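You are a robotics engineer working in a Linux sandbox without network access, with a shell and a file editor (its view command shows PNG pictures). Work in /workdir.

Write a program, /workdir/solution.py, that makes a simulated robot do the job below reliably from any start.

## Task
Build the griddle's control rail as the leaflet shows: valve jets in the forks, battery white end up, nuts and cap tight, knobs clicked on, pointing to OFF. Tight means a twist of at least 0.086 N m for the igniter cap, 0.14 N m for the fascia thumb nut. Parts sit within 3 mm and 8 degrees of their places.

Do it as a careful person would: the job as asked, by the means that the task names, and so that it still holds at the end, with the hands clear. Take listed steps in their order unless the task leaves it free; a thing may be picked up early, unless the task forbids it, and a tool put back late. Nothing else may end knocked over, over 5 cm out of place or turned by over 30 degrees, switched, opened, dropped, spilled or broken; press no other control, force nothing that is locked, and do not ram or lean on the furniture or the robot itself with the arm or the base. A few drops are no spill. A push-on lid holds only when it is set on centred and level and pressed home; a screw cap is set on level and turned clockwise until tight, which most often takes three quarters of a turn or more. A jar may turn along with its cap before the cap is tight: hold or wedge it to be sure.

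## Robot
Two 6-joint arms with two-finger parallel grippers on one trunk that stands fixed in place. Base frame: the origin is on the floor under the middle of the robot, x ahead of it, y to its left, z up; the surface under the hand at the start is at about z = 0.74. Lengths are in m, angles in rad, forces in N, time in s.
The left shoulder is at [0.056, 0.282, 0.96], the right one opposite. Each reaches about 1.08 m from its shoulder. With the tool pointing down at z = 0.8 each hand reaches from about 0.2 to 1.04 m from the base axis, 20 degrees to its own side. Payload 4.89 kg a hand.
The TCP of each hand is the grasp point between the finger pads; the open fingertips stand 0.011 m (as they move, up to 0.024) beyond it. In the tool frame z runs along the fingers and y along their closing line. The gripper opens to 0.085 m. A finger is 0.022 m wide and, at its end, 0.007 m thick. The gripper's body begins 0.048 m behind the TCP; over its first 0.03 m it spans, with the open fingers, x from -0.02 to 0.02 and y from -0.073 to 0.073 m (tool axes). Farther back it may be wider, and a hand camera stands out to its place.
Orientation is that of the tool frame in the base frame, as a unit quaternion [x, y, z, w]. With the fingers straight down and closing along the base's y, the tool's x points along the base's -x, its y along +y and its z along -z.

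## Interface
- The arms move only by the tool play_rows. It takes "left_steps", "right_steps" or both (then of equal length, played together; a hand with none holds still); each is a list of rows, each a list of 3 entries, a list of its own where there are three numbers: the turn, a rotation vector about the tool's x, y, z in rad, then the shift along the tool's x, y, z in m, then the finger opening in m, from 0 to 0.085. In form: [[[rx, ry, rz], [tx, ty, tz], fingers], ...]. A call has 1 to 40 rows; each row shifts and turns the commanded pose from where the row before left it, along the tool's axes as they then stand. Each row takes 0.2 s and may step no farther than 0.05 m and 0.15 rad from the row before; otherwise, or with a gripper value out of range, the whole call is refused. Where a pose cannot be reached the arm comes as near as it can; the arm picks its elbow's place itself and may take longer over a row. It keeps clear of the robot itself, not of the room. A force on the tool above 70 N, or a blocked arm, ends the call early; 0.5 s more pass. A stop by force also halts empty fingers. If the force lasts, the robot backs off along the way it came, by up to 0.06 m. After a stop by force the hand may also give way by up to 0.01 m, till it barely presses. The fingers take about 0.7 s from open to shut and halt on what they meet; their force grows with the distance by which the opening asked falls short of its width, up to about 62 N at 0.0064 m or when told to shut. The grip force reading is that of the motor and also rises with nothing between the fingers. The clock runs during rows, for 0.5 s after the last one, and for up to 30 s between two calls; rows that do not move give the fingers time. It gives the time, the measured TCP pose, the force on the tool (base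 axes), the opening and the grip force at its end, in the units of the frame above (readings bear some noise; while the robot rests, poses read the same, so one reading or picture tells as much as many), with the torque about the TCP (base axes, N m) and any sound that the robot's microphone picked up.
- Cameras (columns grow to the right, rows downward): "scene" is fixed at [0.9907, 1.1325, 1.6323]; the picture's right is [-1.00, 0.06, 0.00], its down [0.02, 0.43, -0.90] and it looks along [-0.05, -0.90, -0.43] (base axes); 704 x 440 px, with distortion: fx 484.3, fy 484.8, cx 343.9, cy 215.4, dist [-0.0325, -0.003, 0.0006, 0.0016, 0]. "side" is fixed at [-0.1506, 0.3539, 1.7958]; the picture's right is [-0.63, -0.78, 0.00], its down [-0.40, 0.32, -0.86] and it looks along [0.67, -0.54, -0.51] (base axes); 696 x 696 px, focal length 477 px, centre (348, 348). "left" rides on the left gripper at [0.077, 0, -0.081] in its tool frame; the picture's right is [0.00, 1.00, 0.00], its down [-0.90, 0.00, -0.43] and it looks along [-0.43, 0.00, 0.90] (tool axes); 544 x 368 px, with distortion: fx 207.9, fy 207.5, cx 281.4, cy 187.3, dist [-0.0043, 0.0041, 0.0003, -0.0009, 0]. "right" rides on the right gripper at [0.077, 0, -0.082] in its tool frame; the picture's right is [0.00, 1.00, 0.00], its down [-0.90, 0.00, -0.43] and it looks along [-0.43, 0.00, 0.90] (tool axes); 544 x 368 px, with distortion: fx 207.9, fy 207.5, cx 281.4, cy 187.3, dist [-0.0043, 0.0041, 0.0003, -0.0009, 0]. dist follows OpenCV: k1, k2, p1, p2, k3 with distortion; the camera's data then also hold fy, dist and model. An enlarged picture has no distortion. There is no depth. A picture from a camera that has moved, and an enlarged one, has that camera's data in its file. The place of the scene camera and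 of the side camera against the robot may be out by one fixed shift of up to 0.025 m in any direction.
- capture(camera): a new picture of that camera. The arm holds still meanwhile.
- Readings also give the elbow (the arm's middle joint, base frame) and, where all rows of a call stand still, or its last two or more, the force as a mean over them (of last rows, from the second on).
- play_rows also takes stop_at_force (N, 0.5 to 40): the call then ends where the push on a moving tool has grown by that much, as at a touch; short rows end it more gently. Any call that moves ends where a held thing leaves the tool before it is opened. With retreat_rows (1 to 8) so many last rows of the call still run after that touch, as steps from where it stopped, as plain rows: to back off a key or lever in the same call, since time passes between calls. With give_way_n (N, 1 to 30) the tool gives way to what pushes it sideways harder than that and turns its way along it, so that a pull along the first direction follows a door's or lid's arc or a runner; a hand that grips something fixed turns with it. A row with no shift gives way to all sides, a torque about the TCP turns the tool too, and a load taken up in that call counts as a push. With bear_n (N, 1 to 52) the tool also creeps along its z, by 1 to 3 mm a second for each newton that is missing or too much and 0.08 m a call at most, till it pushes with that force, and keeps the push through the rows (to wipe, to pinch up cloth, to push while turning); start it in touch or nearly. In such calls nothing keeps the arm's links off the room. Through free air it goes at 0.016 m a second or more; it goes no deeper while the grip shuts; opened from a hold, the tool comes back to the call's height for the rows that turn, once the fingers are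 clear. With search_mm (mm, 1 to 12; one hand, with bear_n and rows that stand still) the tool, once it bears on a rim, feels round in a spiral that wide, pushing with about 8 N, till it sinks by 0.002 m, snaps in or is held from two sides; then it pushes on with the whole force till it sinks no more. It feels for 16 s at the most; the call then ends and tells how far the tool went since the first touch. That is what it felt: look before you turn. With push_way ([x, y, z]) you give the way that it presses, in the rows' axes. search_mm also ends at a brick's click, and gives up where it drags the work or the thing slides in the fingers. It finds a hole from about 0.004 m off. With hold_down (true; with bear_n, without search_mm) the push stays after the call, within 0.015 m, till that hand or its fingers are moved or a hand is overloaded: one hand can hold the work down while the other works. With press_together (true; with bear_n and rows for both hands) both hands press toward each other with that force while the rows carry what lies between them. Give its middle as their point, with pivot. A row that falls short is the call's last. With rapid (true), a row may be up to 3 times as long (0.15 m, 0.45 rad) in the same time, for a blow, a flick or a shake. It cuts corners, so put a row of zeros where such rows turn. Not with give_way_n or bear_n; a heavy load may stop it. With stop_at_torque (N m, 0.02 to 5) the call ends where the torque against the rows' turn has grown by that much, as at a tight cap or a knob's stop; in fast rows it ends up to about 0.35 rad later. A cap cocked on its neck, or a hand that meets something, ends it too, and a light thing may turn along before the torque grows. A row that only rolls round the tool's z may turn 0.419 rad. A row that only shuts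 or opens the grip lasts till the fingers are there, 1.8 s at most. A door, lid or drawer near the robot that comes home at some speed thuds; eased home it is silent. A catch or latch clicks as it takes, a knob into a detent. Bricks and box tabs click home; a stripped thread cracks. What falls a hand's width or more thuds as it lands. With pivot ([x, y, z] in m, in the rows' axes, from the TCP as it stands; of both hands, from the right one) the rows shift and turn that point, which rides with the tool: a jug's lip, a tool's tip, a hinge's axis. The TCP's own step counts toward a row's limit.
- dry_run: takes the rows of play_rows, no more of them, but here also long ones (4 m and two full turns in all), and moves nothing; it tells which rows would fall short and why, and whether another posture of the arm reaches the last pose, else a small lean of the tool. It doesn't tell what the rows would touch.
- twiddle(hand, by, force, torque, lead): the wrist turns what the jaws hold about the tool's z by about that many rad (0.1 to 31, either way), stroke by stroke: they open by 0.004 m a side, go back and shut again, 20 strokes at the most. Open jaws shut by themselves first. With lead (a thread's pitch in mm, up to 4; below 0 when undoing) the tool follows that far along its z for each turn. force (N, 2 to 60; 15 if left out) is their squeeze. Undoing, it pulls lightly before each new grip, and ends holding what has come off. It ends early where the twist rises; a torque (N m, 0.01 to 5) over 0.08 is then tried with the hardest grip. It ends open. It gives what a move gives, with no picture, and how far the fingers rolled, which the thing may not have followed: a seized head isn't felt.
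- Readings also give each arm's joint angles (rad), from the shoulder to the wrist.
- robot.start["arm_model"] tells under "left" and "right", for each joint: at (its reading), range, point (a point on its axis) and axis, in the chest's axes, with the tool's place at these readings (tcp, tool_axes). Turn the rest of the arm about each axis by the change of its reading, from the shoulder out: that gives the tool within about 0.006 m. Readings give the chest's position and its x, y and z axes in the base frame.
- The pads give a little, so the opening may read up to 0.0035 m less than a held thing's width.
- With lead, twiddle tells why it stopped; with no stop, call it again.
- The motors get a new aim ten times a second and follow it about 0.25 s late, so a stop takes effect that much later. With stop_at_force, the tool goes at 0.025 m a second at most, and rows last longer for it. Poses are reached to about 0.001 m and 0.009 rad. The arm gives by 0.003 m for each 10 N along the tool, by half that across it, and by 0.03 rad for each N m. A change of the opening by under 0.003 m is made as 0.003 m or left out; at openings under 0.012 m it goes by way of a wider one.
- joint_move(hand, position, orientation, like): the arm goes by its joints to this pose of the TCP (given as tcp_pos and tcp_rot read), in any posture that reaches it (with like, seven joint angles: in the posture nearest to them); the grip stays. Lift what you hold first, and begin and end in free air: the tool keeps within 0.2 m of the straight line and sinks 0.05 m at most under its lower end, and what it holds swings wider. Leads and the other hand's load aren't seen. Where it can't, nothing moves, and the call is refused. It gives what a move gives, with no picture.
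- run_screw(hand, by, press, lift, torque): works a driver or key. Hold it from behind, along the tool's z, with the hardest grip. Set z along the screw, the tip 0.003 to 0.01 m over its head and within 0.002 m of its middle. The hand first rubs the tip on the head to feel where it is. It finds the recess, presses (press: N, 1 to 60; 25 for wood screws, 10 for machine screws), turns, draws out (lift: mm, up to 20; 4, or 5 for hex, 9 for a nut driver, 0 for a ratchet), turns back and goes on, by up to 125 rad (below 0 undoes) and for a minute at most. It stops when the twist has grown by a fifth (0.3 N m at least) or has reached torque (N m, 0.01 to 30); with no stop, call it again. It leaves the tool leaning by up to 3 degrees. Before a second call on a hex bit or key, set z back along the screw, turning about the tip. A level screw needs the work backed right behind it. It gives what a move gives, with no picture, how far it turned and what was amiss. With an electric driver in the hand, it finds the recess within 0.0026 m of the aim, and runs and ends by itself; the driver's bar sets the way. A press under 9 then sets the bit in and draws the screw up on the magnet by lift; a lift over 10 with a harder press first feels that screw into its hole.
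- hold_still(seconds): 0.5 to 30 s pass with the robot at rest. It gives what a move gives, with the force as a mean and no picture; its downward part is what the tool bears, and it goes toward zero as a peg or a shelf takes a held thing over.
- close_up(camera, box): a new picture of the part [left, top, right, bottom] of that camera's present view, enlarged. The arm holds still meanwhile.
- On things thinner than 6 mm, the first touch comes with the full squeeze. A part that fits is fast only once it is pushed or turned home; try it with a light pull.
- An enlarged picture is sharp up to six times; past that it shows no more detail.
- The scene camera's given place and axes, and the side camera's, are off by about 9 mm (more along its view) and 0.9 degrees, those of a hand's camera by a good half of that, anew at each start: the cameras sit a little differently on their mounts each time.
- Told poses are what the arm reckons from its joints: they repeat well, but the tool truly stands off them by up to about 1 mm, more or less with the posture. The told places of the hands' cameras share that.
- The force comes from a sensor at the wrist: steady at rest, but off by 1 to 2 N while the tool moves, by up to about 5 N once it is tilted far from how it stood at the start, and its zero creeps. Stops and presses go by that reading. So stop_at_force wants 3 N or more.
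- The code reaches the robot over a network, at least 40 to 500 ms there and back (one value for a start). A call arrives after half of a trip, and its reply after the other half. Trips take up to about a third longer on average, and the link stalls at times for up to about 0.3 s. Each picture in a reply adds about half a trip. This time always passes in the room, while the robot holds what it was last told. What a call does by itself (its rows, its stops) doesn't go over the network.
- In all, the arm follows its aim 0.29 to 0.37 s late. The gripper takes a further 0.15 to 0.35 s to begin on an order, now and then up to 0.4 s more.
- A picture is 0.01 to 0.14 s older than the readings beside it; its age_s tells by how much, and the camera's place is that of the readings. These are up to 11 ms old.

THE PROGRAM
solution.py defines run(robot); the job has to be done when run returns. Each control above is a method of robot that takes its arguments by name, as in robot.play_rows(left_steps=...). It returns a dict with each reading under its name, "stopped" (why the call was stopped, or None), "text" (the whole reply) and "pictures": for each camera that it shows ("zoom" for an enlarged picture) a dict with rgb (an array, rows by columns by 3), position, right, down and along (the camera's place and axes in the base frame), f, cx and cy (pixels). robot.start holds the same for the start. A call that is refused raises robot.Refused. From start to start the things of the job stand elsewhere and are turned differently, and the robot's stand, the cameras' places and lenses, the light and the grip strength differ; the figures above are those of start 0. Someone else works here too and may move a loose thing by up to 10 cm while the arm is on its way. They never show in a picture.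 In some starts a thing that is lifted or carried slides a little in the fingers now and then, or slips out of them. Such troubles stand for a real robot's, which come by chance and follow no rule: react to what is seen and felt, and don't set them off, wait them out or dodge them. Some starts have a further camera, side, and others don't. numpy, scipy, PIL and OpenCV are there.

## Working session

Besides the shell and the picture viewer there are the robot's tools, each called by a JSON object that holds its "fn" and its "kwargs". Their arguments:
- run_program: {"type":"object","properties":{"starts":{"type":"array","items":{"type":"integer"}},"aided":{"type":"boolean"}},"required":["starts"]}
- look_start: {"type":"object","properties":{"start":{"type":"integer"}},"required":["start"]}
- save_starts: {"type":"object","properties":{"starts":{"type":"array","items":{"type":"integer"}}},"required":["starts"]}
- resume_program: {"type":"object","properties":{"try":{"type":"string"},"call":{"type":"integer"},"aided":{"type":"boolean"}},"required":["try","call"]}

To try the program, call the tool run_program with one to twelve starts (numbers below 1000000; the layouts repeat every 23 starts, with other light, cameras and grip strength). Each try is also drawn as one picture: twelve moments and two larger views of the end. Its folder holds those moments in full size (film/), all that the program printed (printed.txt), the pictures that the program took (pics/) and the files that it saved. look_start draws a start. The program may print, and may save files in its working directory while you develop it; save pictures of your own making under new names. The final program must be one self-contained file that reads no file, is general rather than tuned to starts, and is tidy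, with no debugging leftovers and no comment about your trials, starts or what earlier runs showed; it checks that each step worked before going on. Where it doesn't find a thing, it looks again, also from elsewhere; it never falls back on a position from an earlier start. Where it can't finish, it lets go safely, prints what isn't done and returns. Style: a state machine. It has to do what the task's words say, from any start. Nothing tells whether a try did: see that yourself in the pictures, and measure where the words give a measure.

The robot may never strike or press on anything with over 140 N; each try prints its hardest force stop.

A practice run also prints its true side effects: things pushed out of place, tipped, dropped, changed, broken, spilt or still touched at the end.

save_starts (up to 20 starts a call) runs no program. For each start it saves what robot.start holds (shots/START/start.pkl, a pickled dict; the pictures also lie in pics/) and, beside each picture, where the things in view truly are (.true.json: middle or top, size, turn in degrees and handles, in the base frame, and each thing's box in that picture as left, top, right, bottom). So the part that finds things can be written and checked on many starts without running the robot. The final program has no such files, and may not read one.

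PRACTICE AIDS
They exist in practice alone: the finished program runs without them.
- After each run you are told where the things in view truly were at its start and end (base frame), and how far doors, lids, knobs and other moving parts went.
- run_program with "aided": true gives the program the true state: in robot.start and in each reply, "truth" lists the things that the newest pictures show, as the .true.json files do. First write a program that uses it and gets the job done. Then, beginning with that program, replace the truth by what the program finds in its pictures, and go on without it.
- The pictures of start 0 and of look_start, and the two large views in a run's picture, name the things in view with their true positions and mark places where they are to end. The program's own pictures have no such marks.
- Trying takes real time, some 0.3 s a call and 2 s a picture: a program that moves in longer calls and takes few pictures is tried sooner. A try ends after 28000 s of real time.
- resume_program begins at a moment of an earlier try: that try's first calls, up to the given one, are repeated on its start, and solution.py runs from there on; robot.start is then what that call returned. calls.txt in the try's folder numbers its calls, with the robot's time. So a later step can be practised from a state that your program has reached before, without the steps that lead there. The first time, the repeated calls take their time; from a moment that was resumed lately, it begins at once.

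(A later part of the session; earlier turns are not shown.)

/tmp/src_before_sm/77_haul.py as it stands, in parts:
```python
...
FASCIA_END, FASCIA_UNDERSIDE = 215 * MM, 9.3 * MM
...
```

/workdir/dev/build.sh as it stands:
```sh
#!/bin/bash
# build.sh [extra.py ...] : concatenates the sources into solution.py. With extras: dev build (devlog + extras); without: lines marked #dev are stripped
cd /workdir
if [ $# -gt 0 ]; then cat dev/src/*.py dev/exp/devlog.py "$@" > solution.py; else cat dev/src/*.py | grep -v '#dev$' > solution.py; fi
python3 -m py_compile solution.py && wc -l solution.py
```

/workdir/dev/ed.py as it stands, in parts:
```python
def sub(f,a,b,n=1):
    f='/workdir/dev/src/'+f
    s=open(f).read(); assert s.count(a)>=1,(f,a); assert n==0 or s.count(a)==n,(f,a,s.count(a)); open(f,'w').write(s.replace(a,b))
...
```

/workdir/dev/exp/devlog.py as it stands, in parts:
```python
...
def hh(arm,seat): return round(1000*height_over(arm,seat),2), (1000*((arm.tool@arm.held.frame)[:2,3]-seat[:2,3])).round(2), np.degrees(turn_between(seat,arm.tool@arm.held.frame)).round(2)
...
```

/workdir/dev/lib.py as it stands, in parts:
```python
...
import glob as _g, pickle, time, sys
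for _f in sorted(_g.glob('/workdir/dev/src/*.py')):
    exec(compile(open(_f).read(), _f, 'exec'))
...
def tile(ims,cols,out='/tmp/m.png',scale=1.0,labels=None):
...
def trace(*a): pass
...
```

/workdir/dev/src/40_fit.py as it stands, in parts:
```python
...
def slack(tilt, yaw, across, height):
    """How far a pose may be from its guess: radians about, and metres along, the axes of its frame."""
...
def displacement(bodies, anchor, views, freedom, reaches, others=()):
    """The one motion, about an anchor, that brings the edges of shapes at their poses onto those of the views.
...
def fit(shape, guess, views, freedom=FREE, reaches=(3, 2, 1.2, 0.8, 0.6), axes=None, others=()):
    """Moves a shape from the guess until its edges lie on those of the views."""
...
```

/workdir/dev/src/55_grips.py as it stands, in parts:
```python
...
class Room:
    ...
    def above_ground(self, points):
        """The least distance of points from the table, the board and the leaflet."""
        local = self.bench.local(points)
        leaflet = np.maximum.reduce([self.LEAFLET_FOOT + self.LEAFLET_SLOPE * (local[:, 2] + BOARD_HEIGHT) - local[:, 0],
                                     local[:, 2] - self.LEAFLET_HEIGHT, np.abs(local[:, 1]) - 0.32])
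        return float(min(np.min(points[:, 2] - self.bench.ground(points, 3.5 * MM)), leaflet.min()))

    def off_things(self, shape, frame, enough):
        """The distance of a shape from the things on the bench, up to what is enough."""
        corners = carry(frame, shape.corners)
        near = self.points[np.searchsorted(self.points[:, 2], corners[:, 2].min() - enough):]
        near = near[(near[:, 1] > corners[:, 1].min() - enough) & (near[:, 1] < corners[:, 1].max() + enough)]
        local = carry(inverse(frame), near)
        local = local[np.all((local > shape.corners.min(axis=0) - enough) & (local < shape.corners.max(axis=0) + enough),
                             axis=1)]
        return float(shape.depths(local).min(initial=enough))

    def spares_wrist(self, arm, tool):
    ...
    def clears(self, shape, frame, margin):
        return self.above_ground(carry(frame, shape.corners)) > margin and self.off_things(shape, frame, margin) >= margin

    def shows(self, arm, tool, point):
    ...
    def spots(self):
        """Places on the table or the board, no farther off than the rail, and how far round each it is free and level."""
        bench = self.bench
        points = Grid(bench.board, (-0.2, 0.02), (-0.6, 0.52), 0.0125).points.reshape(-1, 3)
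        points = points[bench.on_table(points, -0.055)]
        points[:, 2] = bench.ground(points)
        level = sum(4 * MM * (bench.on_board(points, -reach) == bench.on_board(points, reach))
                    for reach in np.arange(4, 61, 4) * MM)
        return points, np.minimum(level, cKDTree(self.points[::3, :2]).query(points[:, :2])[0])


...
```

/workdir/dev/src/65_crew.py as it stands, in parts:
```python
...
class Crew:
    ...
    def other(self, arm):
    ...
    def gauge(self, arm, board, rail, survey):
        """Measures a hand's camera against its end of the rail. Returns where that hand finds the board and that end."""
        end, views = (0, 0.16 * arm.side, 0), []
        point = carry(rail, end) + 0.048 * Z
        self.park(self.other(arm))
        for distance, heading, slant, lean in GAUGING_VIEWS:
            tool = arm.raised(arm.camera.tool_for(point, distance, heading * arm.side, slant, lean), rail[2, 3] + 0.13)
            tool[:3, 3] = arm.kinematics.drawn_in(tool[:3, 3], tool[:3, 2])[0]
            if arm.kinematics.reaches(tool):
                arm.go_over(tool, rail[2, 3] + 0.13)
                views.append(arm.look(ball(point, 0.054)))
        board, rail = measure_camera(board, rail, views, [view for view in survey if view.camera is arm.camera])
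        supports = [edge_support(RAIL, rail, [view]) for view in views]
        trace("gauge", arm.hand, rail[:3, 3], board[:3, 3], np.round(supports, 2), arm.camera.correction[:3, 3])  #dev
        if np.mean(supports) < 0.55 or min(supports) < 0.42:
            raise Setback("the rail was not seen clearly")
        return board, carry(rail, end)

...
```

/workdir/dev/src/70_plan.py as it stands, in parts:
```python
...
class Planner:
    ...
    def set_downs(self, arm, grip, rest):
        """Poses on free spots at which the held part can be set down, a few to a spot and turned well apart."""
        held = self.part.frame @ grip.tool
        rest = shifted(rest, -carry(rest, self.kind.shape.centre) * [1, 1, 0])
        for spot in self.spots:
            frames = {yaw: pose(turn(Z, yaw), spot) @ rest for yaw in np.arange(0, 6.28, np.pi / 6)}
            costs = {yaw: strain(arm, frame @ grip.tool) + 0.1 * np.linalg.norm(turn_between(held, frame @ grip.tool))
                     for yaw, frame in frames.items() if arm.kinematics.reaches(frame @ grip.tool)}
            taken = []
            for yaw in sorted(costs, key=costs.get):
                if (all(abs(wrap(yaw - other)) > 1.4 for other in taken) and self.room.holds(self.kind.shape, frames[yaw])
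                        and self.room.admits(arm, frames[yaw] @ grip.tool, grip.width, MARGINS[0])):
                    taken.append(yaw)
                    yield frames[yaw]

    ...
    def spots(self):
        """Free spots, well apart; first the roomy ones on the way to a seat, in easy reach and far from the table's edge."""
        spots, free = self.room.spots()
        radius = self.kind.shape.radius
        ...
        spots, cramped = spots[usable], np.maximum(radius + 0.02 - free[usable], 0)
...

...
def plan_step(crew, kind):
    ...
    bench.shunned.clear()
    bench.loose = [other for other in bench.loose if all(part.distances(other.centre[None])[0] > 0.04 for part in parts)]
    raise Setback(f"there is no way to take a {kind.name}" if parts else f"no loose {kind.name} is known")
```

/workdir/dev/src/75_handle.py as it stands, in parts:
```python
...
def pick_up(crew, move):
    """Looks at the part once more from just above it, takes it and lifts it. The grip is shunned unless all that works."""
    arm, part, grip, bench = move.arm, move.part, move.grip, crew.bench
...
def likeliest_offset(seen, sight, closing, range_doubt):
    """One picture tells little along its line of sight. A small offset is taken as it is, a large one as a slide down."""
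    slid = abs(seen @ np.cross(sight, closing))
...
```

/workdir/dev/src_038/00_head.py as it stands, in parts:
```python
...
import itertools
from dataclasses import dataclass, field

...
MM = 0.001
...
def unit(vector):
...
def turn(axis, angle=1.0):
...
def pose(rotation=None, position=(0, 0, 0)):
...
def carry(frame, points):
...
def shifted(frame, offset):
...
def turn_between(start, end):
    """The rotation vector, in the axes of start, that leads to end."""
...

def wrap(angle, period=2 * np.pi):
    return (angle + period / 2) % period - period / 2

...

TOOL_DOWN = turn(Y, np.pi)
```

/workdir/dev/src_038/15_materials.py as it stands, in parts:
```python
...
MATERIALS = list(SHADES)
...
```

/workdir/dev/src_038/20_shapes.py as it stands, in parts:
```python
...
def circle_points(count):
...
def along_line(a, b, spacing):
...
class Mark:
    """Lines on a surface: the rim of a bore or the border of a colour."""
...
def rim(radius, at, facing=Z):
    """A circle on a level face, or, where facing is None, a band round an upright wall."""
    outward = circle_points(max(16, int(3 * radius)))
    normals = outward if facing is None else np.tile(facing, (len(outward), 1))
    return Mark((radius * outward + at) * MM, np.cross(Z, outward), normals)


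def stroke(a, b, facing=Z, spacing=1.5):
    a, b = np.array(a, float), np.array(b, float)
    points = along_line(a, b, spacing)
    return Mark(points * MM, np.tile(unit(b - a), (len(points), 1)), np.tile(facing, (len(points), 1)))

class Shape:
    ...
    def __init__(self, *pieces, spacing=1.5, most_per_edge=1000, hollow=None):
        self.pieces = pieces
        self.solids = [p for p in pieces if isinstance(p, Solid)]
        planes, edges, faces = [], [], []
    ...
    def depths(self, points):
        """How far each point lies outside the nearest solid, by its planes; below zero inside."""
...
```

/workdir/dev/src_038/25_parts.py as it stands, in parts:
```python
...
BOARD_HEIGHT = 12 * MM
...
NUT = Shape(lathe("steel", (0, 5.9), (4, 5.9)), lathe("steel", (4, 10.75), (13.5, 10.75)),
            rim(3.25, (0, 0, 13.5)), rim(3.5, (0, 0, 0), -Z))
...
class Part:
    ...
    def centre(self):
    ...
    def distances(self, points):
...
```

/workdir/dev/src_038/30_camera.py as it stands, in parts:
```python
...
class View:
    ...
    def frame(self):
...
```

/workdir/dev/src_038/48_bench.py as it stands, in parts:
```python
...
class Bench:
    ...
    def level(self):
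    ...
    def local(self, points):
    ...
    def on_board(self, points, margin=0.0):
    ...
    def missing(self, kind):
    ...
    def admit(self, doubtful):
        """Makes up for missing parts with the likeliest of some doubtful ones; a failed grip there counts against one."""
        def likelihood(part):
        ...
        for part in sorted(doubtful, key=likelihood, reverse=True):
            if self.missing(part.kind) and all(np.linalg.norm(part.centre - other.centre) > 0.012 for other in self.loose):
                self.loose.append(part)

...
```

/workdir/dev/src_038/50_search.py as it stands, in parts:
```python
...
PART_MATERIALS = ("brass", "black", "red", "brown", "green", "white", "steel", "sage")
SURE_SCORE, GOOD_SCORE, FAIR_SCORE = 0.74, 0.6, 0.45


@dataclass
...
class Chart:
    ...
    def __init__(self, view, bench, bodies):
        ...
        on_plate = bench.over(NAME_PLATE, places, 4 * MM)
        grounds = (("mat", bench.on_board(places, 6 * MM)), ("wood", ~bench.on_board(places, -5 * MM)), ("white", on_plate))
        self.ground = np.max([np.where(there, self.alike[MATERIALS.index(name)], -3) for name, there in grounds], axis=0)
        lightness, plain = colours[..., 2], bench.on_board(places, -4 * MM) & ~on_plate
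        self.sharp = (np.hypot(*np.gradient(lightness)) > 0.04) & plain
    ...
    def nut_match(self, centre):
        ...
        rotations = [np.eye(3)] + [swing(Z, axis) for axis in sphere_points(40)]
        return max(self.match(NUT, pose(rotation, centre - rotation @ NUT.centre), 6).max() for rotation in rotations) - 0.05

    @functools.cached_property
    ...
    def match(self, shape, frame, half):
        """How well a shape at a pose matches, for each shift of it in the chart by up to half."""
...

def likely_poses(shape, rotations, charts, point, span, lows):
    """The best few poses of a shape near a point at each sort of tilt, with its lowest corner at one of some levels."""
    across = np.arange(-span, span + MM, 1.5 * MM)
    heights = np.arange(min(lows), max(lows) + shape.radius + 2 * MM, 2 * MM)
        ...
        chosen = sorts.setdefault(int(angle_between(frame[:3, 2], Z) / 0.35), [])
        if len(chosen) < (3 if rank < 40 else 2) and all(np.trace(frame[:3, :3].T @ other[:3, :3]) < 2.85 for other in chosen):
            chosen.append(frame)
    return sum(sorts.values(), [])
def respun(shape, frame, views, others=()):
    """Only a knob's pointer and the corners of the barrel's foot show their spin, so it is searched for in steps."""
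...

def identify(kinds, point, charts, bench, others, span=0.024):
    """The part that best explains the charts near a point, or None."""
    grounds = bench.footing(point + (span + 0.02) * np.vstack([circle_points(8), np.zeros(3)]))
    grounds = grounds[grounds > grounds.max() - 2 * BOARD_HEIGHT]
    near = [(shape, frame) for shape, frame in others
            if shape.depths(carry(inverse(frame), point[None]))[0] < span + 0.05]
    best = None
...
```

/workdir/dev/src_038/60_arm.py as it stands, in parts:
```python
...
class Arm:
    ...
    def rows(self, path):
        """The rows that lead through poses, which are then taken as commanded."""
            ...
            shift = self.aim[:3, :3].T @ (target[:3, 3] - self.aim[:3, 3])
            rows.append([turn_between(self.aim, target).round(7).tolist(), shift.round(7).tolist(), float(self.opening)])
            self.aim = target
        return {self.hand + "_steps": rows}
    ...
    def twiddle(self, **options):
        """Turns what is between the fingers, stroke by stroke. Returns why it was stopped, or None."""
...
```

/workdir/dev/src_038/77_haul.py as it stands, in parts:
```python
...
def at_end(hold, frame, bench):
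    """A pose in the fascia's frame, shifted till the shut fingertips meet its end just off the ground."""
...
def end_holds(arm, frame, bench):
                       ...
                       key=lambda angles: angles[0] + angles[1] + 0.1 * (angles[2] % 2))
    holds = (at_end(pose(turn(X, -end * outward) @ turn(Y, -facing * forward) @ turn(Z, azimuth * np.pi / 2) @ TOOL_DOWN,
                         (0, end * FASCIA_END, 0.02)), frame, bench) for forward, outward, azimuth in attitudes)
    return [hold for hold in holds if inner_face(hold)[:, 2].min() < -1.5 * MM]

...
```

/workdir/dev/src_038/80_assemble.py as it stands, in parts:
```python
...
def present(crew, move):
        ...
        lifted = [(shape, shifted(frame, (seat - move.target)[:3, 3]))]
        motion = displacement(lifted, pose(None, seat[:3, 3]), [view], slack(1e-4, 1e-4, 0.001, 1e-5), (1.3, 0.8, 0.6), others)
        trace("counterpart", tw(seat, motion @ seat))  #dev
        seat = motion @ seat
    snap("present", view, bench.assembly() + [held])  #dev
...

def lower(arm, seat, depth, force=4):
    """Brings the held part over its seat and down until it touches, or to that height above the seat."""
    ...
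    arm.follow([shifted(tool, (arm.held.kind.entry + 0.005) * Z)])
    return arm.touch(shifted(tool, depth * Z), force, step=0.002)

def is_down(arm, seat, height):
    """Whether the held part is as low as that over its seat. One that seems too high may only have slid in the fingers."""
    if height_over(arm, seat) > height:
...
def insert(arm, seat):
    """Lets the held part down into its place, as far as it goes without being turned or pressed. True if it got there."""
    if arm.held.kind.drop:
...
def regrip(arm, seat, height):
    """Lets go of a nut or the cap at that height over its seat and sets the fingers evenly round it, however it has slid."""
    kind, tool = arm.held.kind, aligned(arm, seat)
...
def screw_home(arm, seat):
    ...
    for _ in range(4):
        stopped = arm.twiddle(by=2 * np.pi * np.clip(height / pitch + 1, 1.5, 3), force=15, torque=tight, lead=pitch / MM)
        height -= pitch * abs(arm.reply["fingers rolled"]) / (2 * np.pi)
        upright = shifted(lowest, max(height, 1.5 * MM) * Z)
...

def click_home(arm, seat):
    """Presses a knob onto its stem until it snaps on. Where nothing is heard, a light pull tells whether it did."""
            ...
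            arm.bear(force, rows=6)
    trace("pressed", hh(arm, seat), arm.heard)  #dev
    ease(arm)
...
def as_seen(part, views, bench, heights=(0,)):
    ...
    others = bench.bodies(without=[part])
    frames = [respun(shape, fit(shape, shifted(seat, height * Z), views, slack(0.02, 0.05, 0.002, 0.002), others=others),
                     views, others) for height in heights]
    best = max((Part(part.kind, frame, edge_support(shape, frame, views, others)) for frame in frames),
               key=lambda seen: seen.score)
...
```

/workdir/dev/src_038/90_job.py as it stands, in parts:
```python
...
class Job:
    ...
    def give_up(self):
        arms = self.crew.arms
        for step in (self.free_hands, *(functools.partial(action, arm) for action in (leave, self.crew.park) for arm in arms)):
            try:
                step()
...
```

```bash
cd /workdir/dev; python3 - <<'E'
import sys,glob; sys.path.insert(0,'/workdir/dev')
from ed import sub
sub('00_head.py','from dataclasses import dataclass, field','from dataclasses import dataclass')
sub('00_head.py','''def wrap(angle, period=2 * np.pi):
    return (angle + period / 2) % period - period / 2''','''def wrap(angle):
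    return (angle + np.pi) % (2 * np.pi) - np.pi''')
sub('00_head.py','''TOOL_DOWN = turn(Y, np.pi)
''','''TOOL_DOWN = turn(Y, np.pi)
''')
sub('20_shapes.py','        self.pieces = pieces\n','')
sub('20_shapes.py','''def stroke(a, b, facing=Z, spacing=1.5):
    a, b = np.array(a, float), np.array(b, float)
    points = along_line(a, b, spacing)
    return Mark(points * MM, np.tile(unit(b - a), (len(points), 1)), np.tile(facing, (len(points), 1)))''','''def stroke(a, b):
    """A straight line on a level face."""
    a, b = np.array(a, float), np.array(b, float)
    points = along_line(a, b, 1.5)
    return Mark(points * MM, np.tile(unit(b - a), (len(points), 1)), np.tile(Z, (len(points), 1)))''')
sub('20_shapes.py','''    """A circle on a level face, or, where facing is None, a band round an upright wall."""
    outward = circle_points(max(16, int(3 * radius)))
    normals = outward if facing is None else np.tile(facing, (len(outward), 1))
    return Mark((radius * outward + at) * MM, np.cross(Z, outward), normals)''','''    """A circle on a level face."""
    outward = circle_points(max(16, int(3 * radius)))
    return Mark((radius * outward + at) * MM, np.cross(Z, outward), np.tile(facing, (len(outward), 1)))''')
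sub('50_search.py','def identify(kinds, point, charts, bench, others, span=0.024):','def identify(kinds, point, charts, bench, others):')
sub('50_search.py','(span + 0.02) * np.vstack','(SEED_DOUBT + 0.02) * np.vstack')
sub('50_search.py','[0] < span + 0.05]','[0] < SEED_DOUBT + 0.05]')
sub('50_search.py','charts, point, span, lows):\n                part','charts, point, lows):\n                part')
sub('50_search.py','def likely_poses(shape, rotations, charts, point, span, lows):','def likely_poses(shape, rotations, charts, point, lows):')
sub('50_search.py','np.arange(-span, span + MM, 1.5 * MM)','np.arange(-SEED_DOUBT, SEED_DOUBT + MM, 1.5 * MM)')
sub('50_search.py','FAIR_SCORE = 0.74, 0.6, 0.45\n','FAIR_SCORE = 0.74, 0.6, 0.45\nSEED_DOUBT = 24 * MM  # how far from its seed a part\'s middle may be\n')
sub('80_assemble.py','def lower(arm, seat, depth, force=4):','def lower(arm, seat, depth):')
sub('80_assemble.py','depth * Z), force, step=0.002)','depth * Z), 4, step=0.002)')
sub('80_assemble.py','def click_home(arm, seat):','def click_home(arm, _seat):')
sub('80_assemble.py','trace("pressed", hh(arm, seat)','trace("pressed", hh(arm, _seat)')
# long lines
sub('48_bench.py','"""Makes up for missing parts with the likeliest of some doubtful ones; a failed grip there counts against one."""','"""Makes up for missing parts with the likeliest of some doubtful ones; a failed grip counts against one."""')
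sub('48_bench.py','''            if self.missing(part.kind) and all(np.linalg.norm(part.centre - other.centre) > 0.012 for other in self.loose):
''','''            apart = all(np.linalg.norm(part.centre - other.centre) > 0.012 for other in self.loose)
            if apart and self.missing(part.kind):
''')
sub('50_search.py','''        grounds = (("mat", bench.on_board(places, 6 * MM)), ("wood", ~bench.on_board(places, -5 * MM)), ("white", on_plate))
        self.ground = np.max([np.where(there, self.alike[MATERIALS.index(name)], -3) for name, there in grounds], axis=0)
''','''        grounds = {"mat": bench.on_board(places, 6 * MM), "wood": ~bench.on_board(places, -5 * MM), "white": on_plate}
        self.ground = np.max([np.where(there, self.alike[MATERIALS.index(name)], -3)
                              for name, there in grounds.items()], axis=0)
''')
sub('50_search.py','''        return max(self.match(NUT, pose(rotation, centre - rotation @ NUT.centre), 6).max() for rotation in rotations) - 0.05
''','''        frames = (pose(rotation, centre - rotation @ NUT.centre) for rotation in rotations)
        return max(self.match(NUT, frame, 6).max() for frame in frames) - 0.05
''')
sub('50_search.py','''        if len(chosen) < (3 if rank < 40 else 2) and all(np.trace(frame[:3, :3].T @ other[:3, :3]) < 2.85 for other in chosen):
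''','''        unlike = all(np.trace(frame[:3, :3].T @ other[:3, :3]) < 2.85 for other in chosen)
        if unlike and len(chosen) < (3 if rank < 40 else 2):
''')
sub('55_grips.py','''        local = self.bench.local(points)
        leaflet = np.maximum.reduce([self.LEAFLET_FOOT + self.LEAFLET_SLOPE * (local[:, 2] + BOARD_HEIGHT) - local[:, 0],
                                     local[:, 2] - self.LEAFLET_HEIGHT, np.abs(local[:, 1]) - 0.32])
''','''        x, y, z = self.bench.local(points).T
        leaflet = np.maximum.reduce([self.LEAFLET_FOOT + self.LEAFLET_SLOPE * (z + BOARD_HEIGHT) - x,
                                     z - self.LEAFLET_HEIGHT, np.abs(y) - 0.32])
''')
sub('55_grips.py','''        local = local[np.all((local > shape.corners.min(axis=0) - enough) & (local < shape.corners.max(axis=0) + enough),
                             axis=1)]
        return float(shape.depths(local).min(initial=enough))
''','''        low, high = shape.corners.min(axis=0) - enough, shape.corners.max(axis=0) + enough
        return float(shape.depths(local[np.all((local > low) & (local < high), axis=1)]).min(initial=enough))
''')
sub('55_grips.py','''        return self.above_ground(carry(frame, shape.corners)) > margin and self.off_things(shape, frame, margin) >= margin
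''','''        return (self.above_ground(carry(frame, shape.corners)) > margin
                and self.off_things(shape, frame, margin) >= margin)
''')
sub('55_grips.py','"""Places on the table or the board, no farther off than the rail, and how far round each it is free and level."""','"""Places on the table or the board, no farther off than the rail, and how far round each is free and level."""')
sub('60_arm.py','''            rows.append([turn_between(self.aim, target).round(7).tolist(), shift.round(7).tolist(), float(self.opening)])
''','''            spin = turn_between(self.aim, target)
            rows.append([spin.round(7).tolist(), shift.round(7).tolist(), float(self.opening)])
''')
sub('65_crew.py','"""Measures a hand\'s camera against its end of the rail. Returns where that hand finds the board and that end."""','"""Measures a hand\'s camera against its end of the rail. Returns where it finds the board and that end."""')
sub('70_plan.py','''                if (all(abs(wrap(yaw - other)) > 1.4 for other in taken) and self.room.holds(self.kind.shape, frames[yaw])
''','''                if (all(abs(wrap(yaw - other)) > 1.4 for other in taken)
                        and self.room.holds(self.kind.shape, frames[yaw])
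''')
sub('70_plan.py','"""Free spots, well apart; first the roomy ones on the way to a seat, in easy reach and far from the table\'s edge."""','"""Free spots, well apart; first the roomy ones on the board that are in easy reach on the way to a seat."""')
sub('70_plan.py','''    bench.loose = [other for other in bench.loose if all(part.distances(other.centre[None])[0] > 0.04 for part in parts)]
''','''    bench.loose = [other for other in bench.loose
                   if all(part.distances(other.centre[None])[0] > 0.04 for part in parts)]
''')
sub('75_handle.py','"""Looks at the part once more from just above it, takes it and lifts it. The grip is shunned unless all that works."""','"""Looks at the part again from just above it, takes it and lifts it. The grip is shunned unless all that works."""')
sub('75_handle.py','"""One picture tells little along its line of sight. A small offset is taken as it is, a large one as a slide down."""','"""One picture tells little along its line of sight. A small offset is taken as it is, a large one as a slide."""')
sub('77_haul.py','''    holds = (at_end(pose(turn(X, -end * outward) @ turn(Y, -facing * forward) @ turn(Z, azimuth * np.pi / 2) @ TOOL_DOWN,
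                         (0, end * FASCIA_END, 0.02)), frame, bench) for forward, outward, azimuth in attitudes)
''','''    rotations = (turn(X, -end * outward) @ turn(Y, -facing * forward) @ turn(Z, azimuth * np.pi / 2) @ TOOL_DOWN
                 for forward, outward, azimuth in attitudes)
    holds = (at_end(pose(rotation, (0, end * FASCIA_END, 0.02)), frame, bench) for rotation in rotations)
''')
sub('80_assemble.py','''        motion = displacement(lifted, pose(None, seat[:3, 3]), [view], slack(1e-4, 1e-4, 0.001, 1e-5), (1.3, 0.8, 0.6), others)
''','''        motion = displacement(lifted, pose(None, seat[:3, 3]), [view], slack(1e-4, 1e-4, 0.001, 1e-5),
                              (1.3, 0.8, 0.6), others)
''')
sub('80_assemble.py','"""Whether the held part is as low as that over its seat. One that seems too high may only have slid in the fingers."""','"""Whether the held part is that low over its seat. One that seems too high may only have slid in the fingers."""')
sub('80_assemble.py','"""Lets the held part down into its place, as far as it goes without being turned or pressed. True if it got there."""','"""Lets the held part down into its place, as far as it goes unturned and unpressed. True if it got there."""')
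sub('80_assemble.py','"""Lets go of a nut or the cap at that height over its seat and sets the fingers evenly round it, however it has slid."""','"""Lets go of a nut or the cap at that height over its seat and sets the fingers evenly round it."""')
sub('80_assemble.py','''        stopped = arm.twiddle(by=2 * np.pi * np.clip(height / pitch + 1, 1.5, 3), force=15, torque=tight, lead=pitch / MM)
''','''        turns = np.clip(height / pitch + 1, 1.5, 3)
        stopped = arm.twiddle(by=2 * np.pi * turns, force=15, torque=tight, lead=pitch / MM)
''')
sub('80_assemble.py','''    frames = [respun(shape, fit(shape, shifted(seat, height * Z), views, slack(0.02, 0.05, 0.002, 0.002), others=others),
                     views, others) for height in heights]
''','''    freedom = slack(0.02, 0.05, 0.002, 0.002)
    frames = [respun(shape, fit(shape, shifted(seat, height * Z), views, freedom, others=others), views, others)
              for height in heights]
''')
sub('90_job.py','''        arms = self.crew.arms
        for step in (self.free_hands, *(functools.partial(action, arm) for action in (leave, self.crew.park) for arm in arms)):
''','''        last_steps = [functools.partial(action, arm) for action in (leave, self.crew.park) for arm in self.crew.arms]
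        for step in (self.free_hands, *last_steps):
''')
for f in sorted(glob.glob('/workdir/dev/src/*.py')):
    s=open(f).read().strip('\n')+'\n'
    open(f,'w').write(s if '00_' in f else '\n\n'+s)
E
grep -n "rim(.*None" src/*; ./build.sh; python3 lint.py; grep -n "identify(\|likely_poses(" *.py exp/*.py | grep -v "^_" | cut -c1-140
```

```text
2861 solution.py
unused arg click_home _seat
undefined []
bench.py:15:    p=identify([KINDS[t[0] if t else 'nut']],c['pt'],charts,b,b.bodies())
nutbench.py:5:    p=identify([K],c['pt'],charts,b,b.bodies())
```

```bash
cd /workdir/dev; rm -rf src_039; cp -r src src_039; ./build.sh dev/exp/none.py
```

```text
2950 solution.py
```

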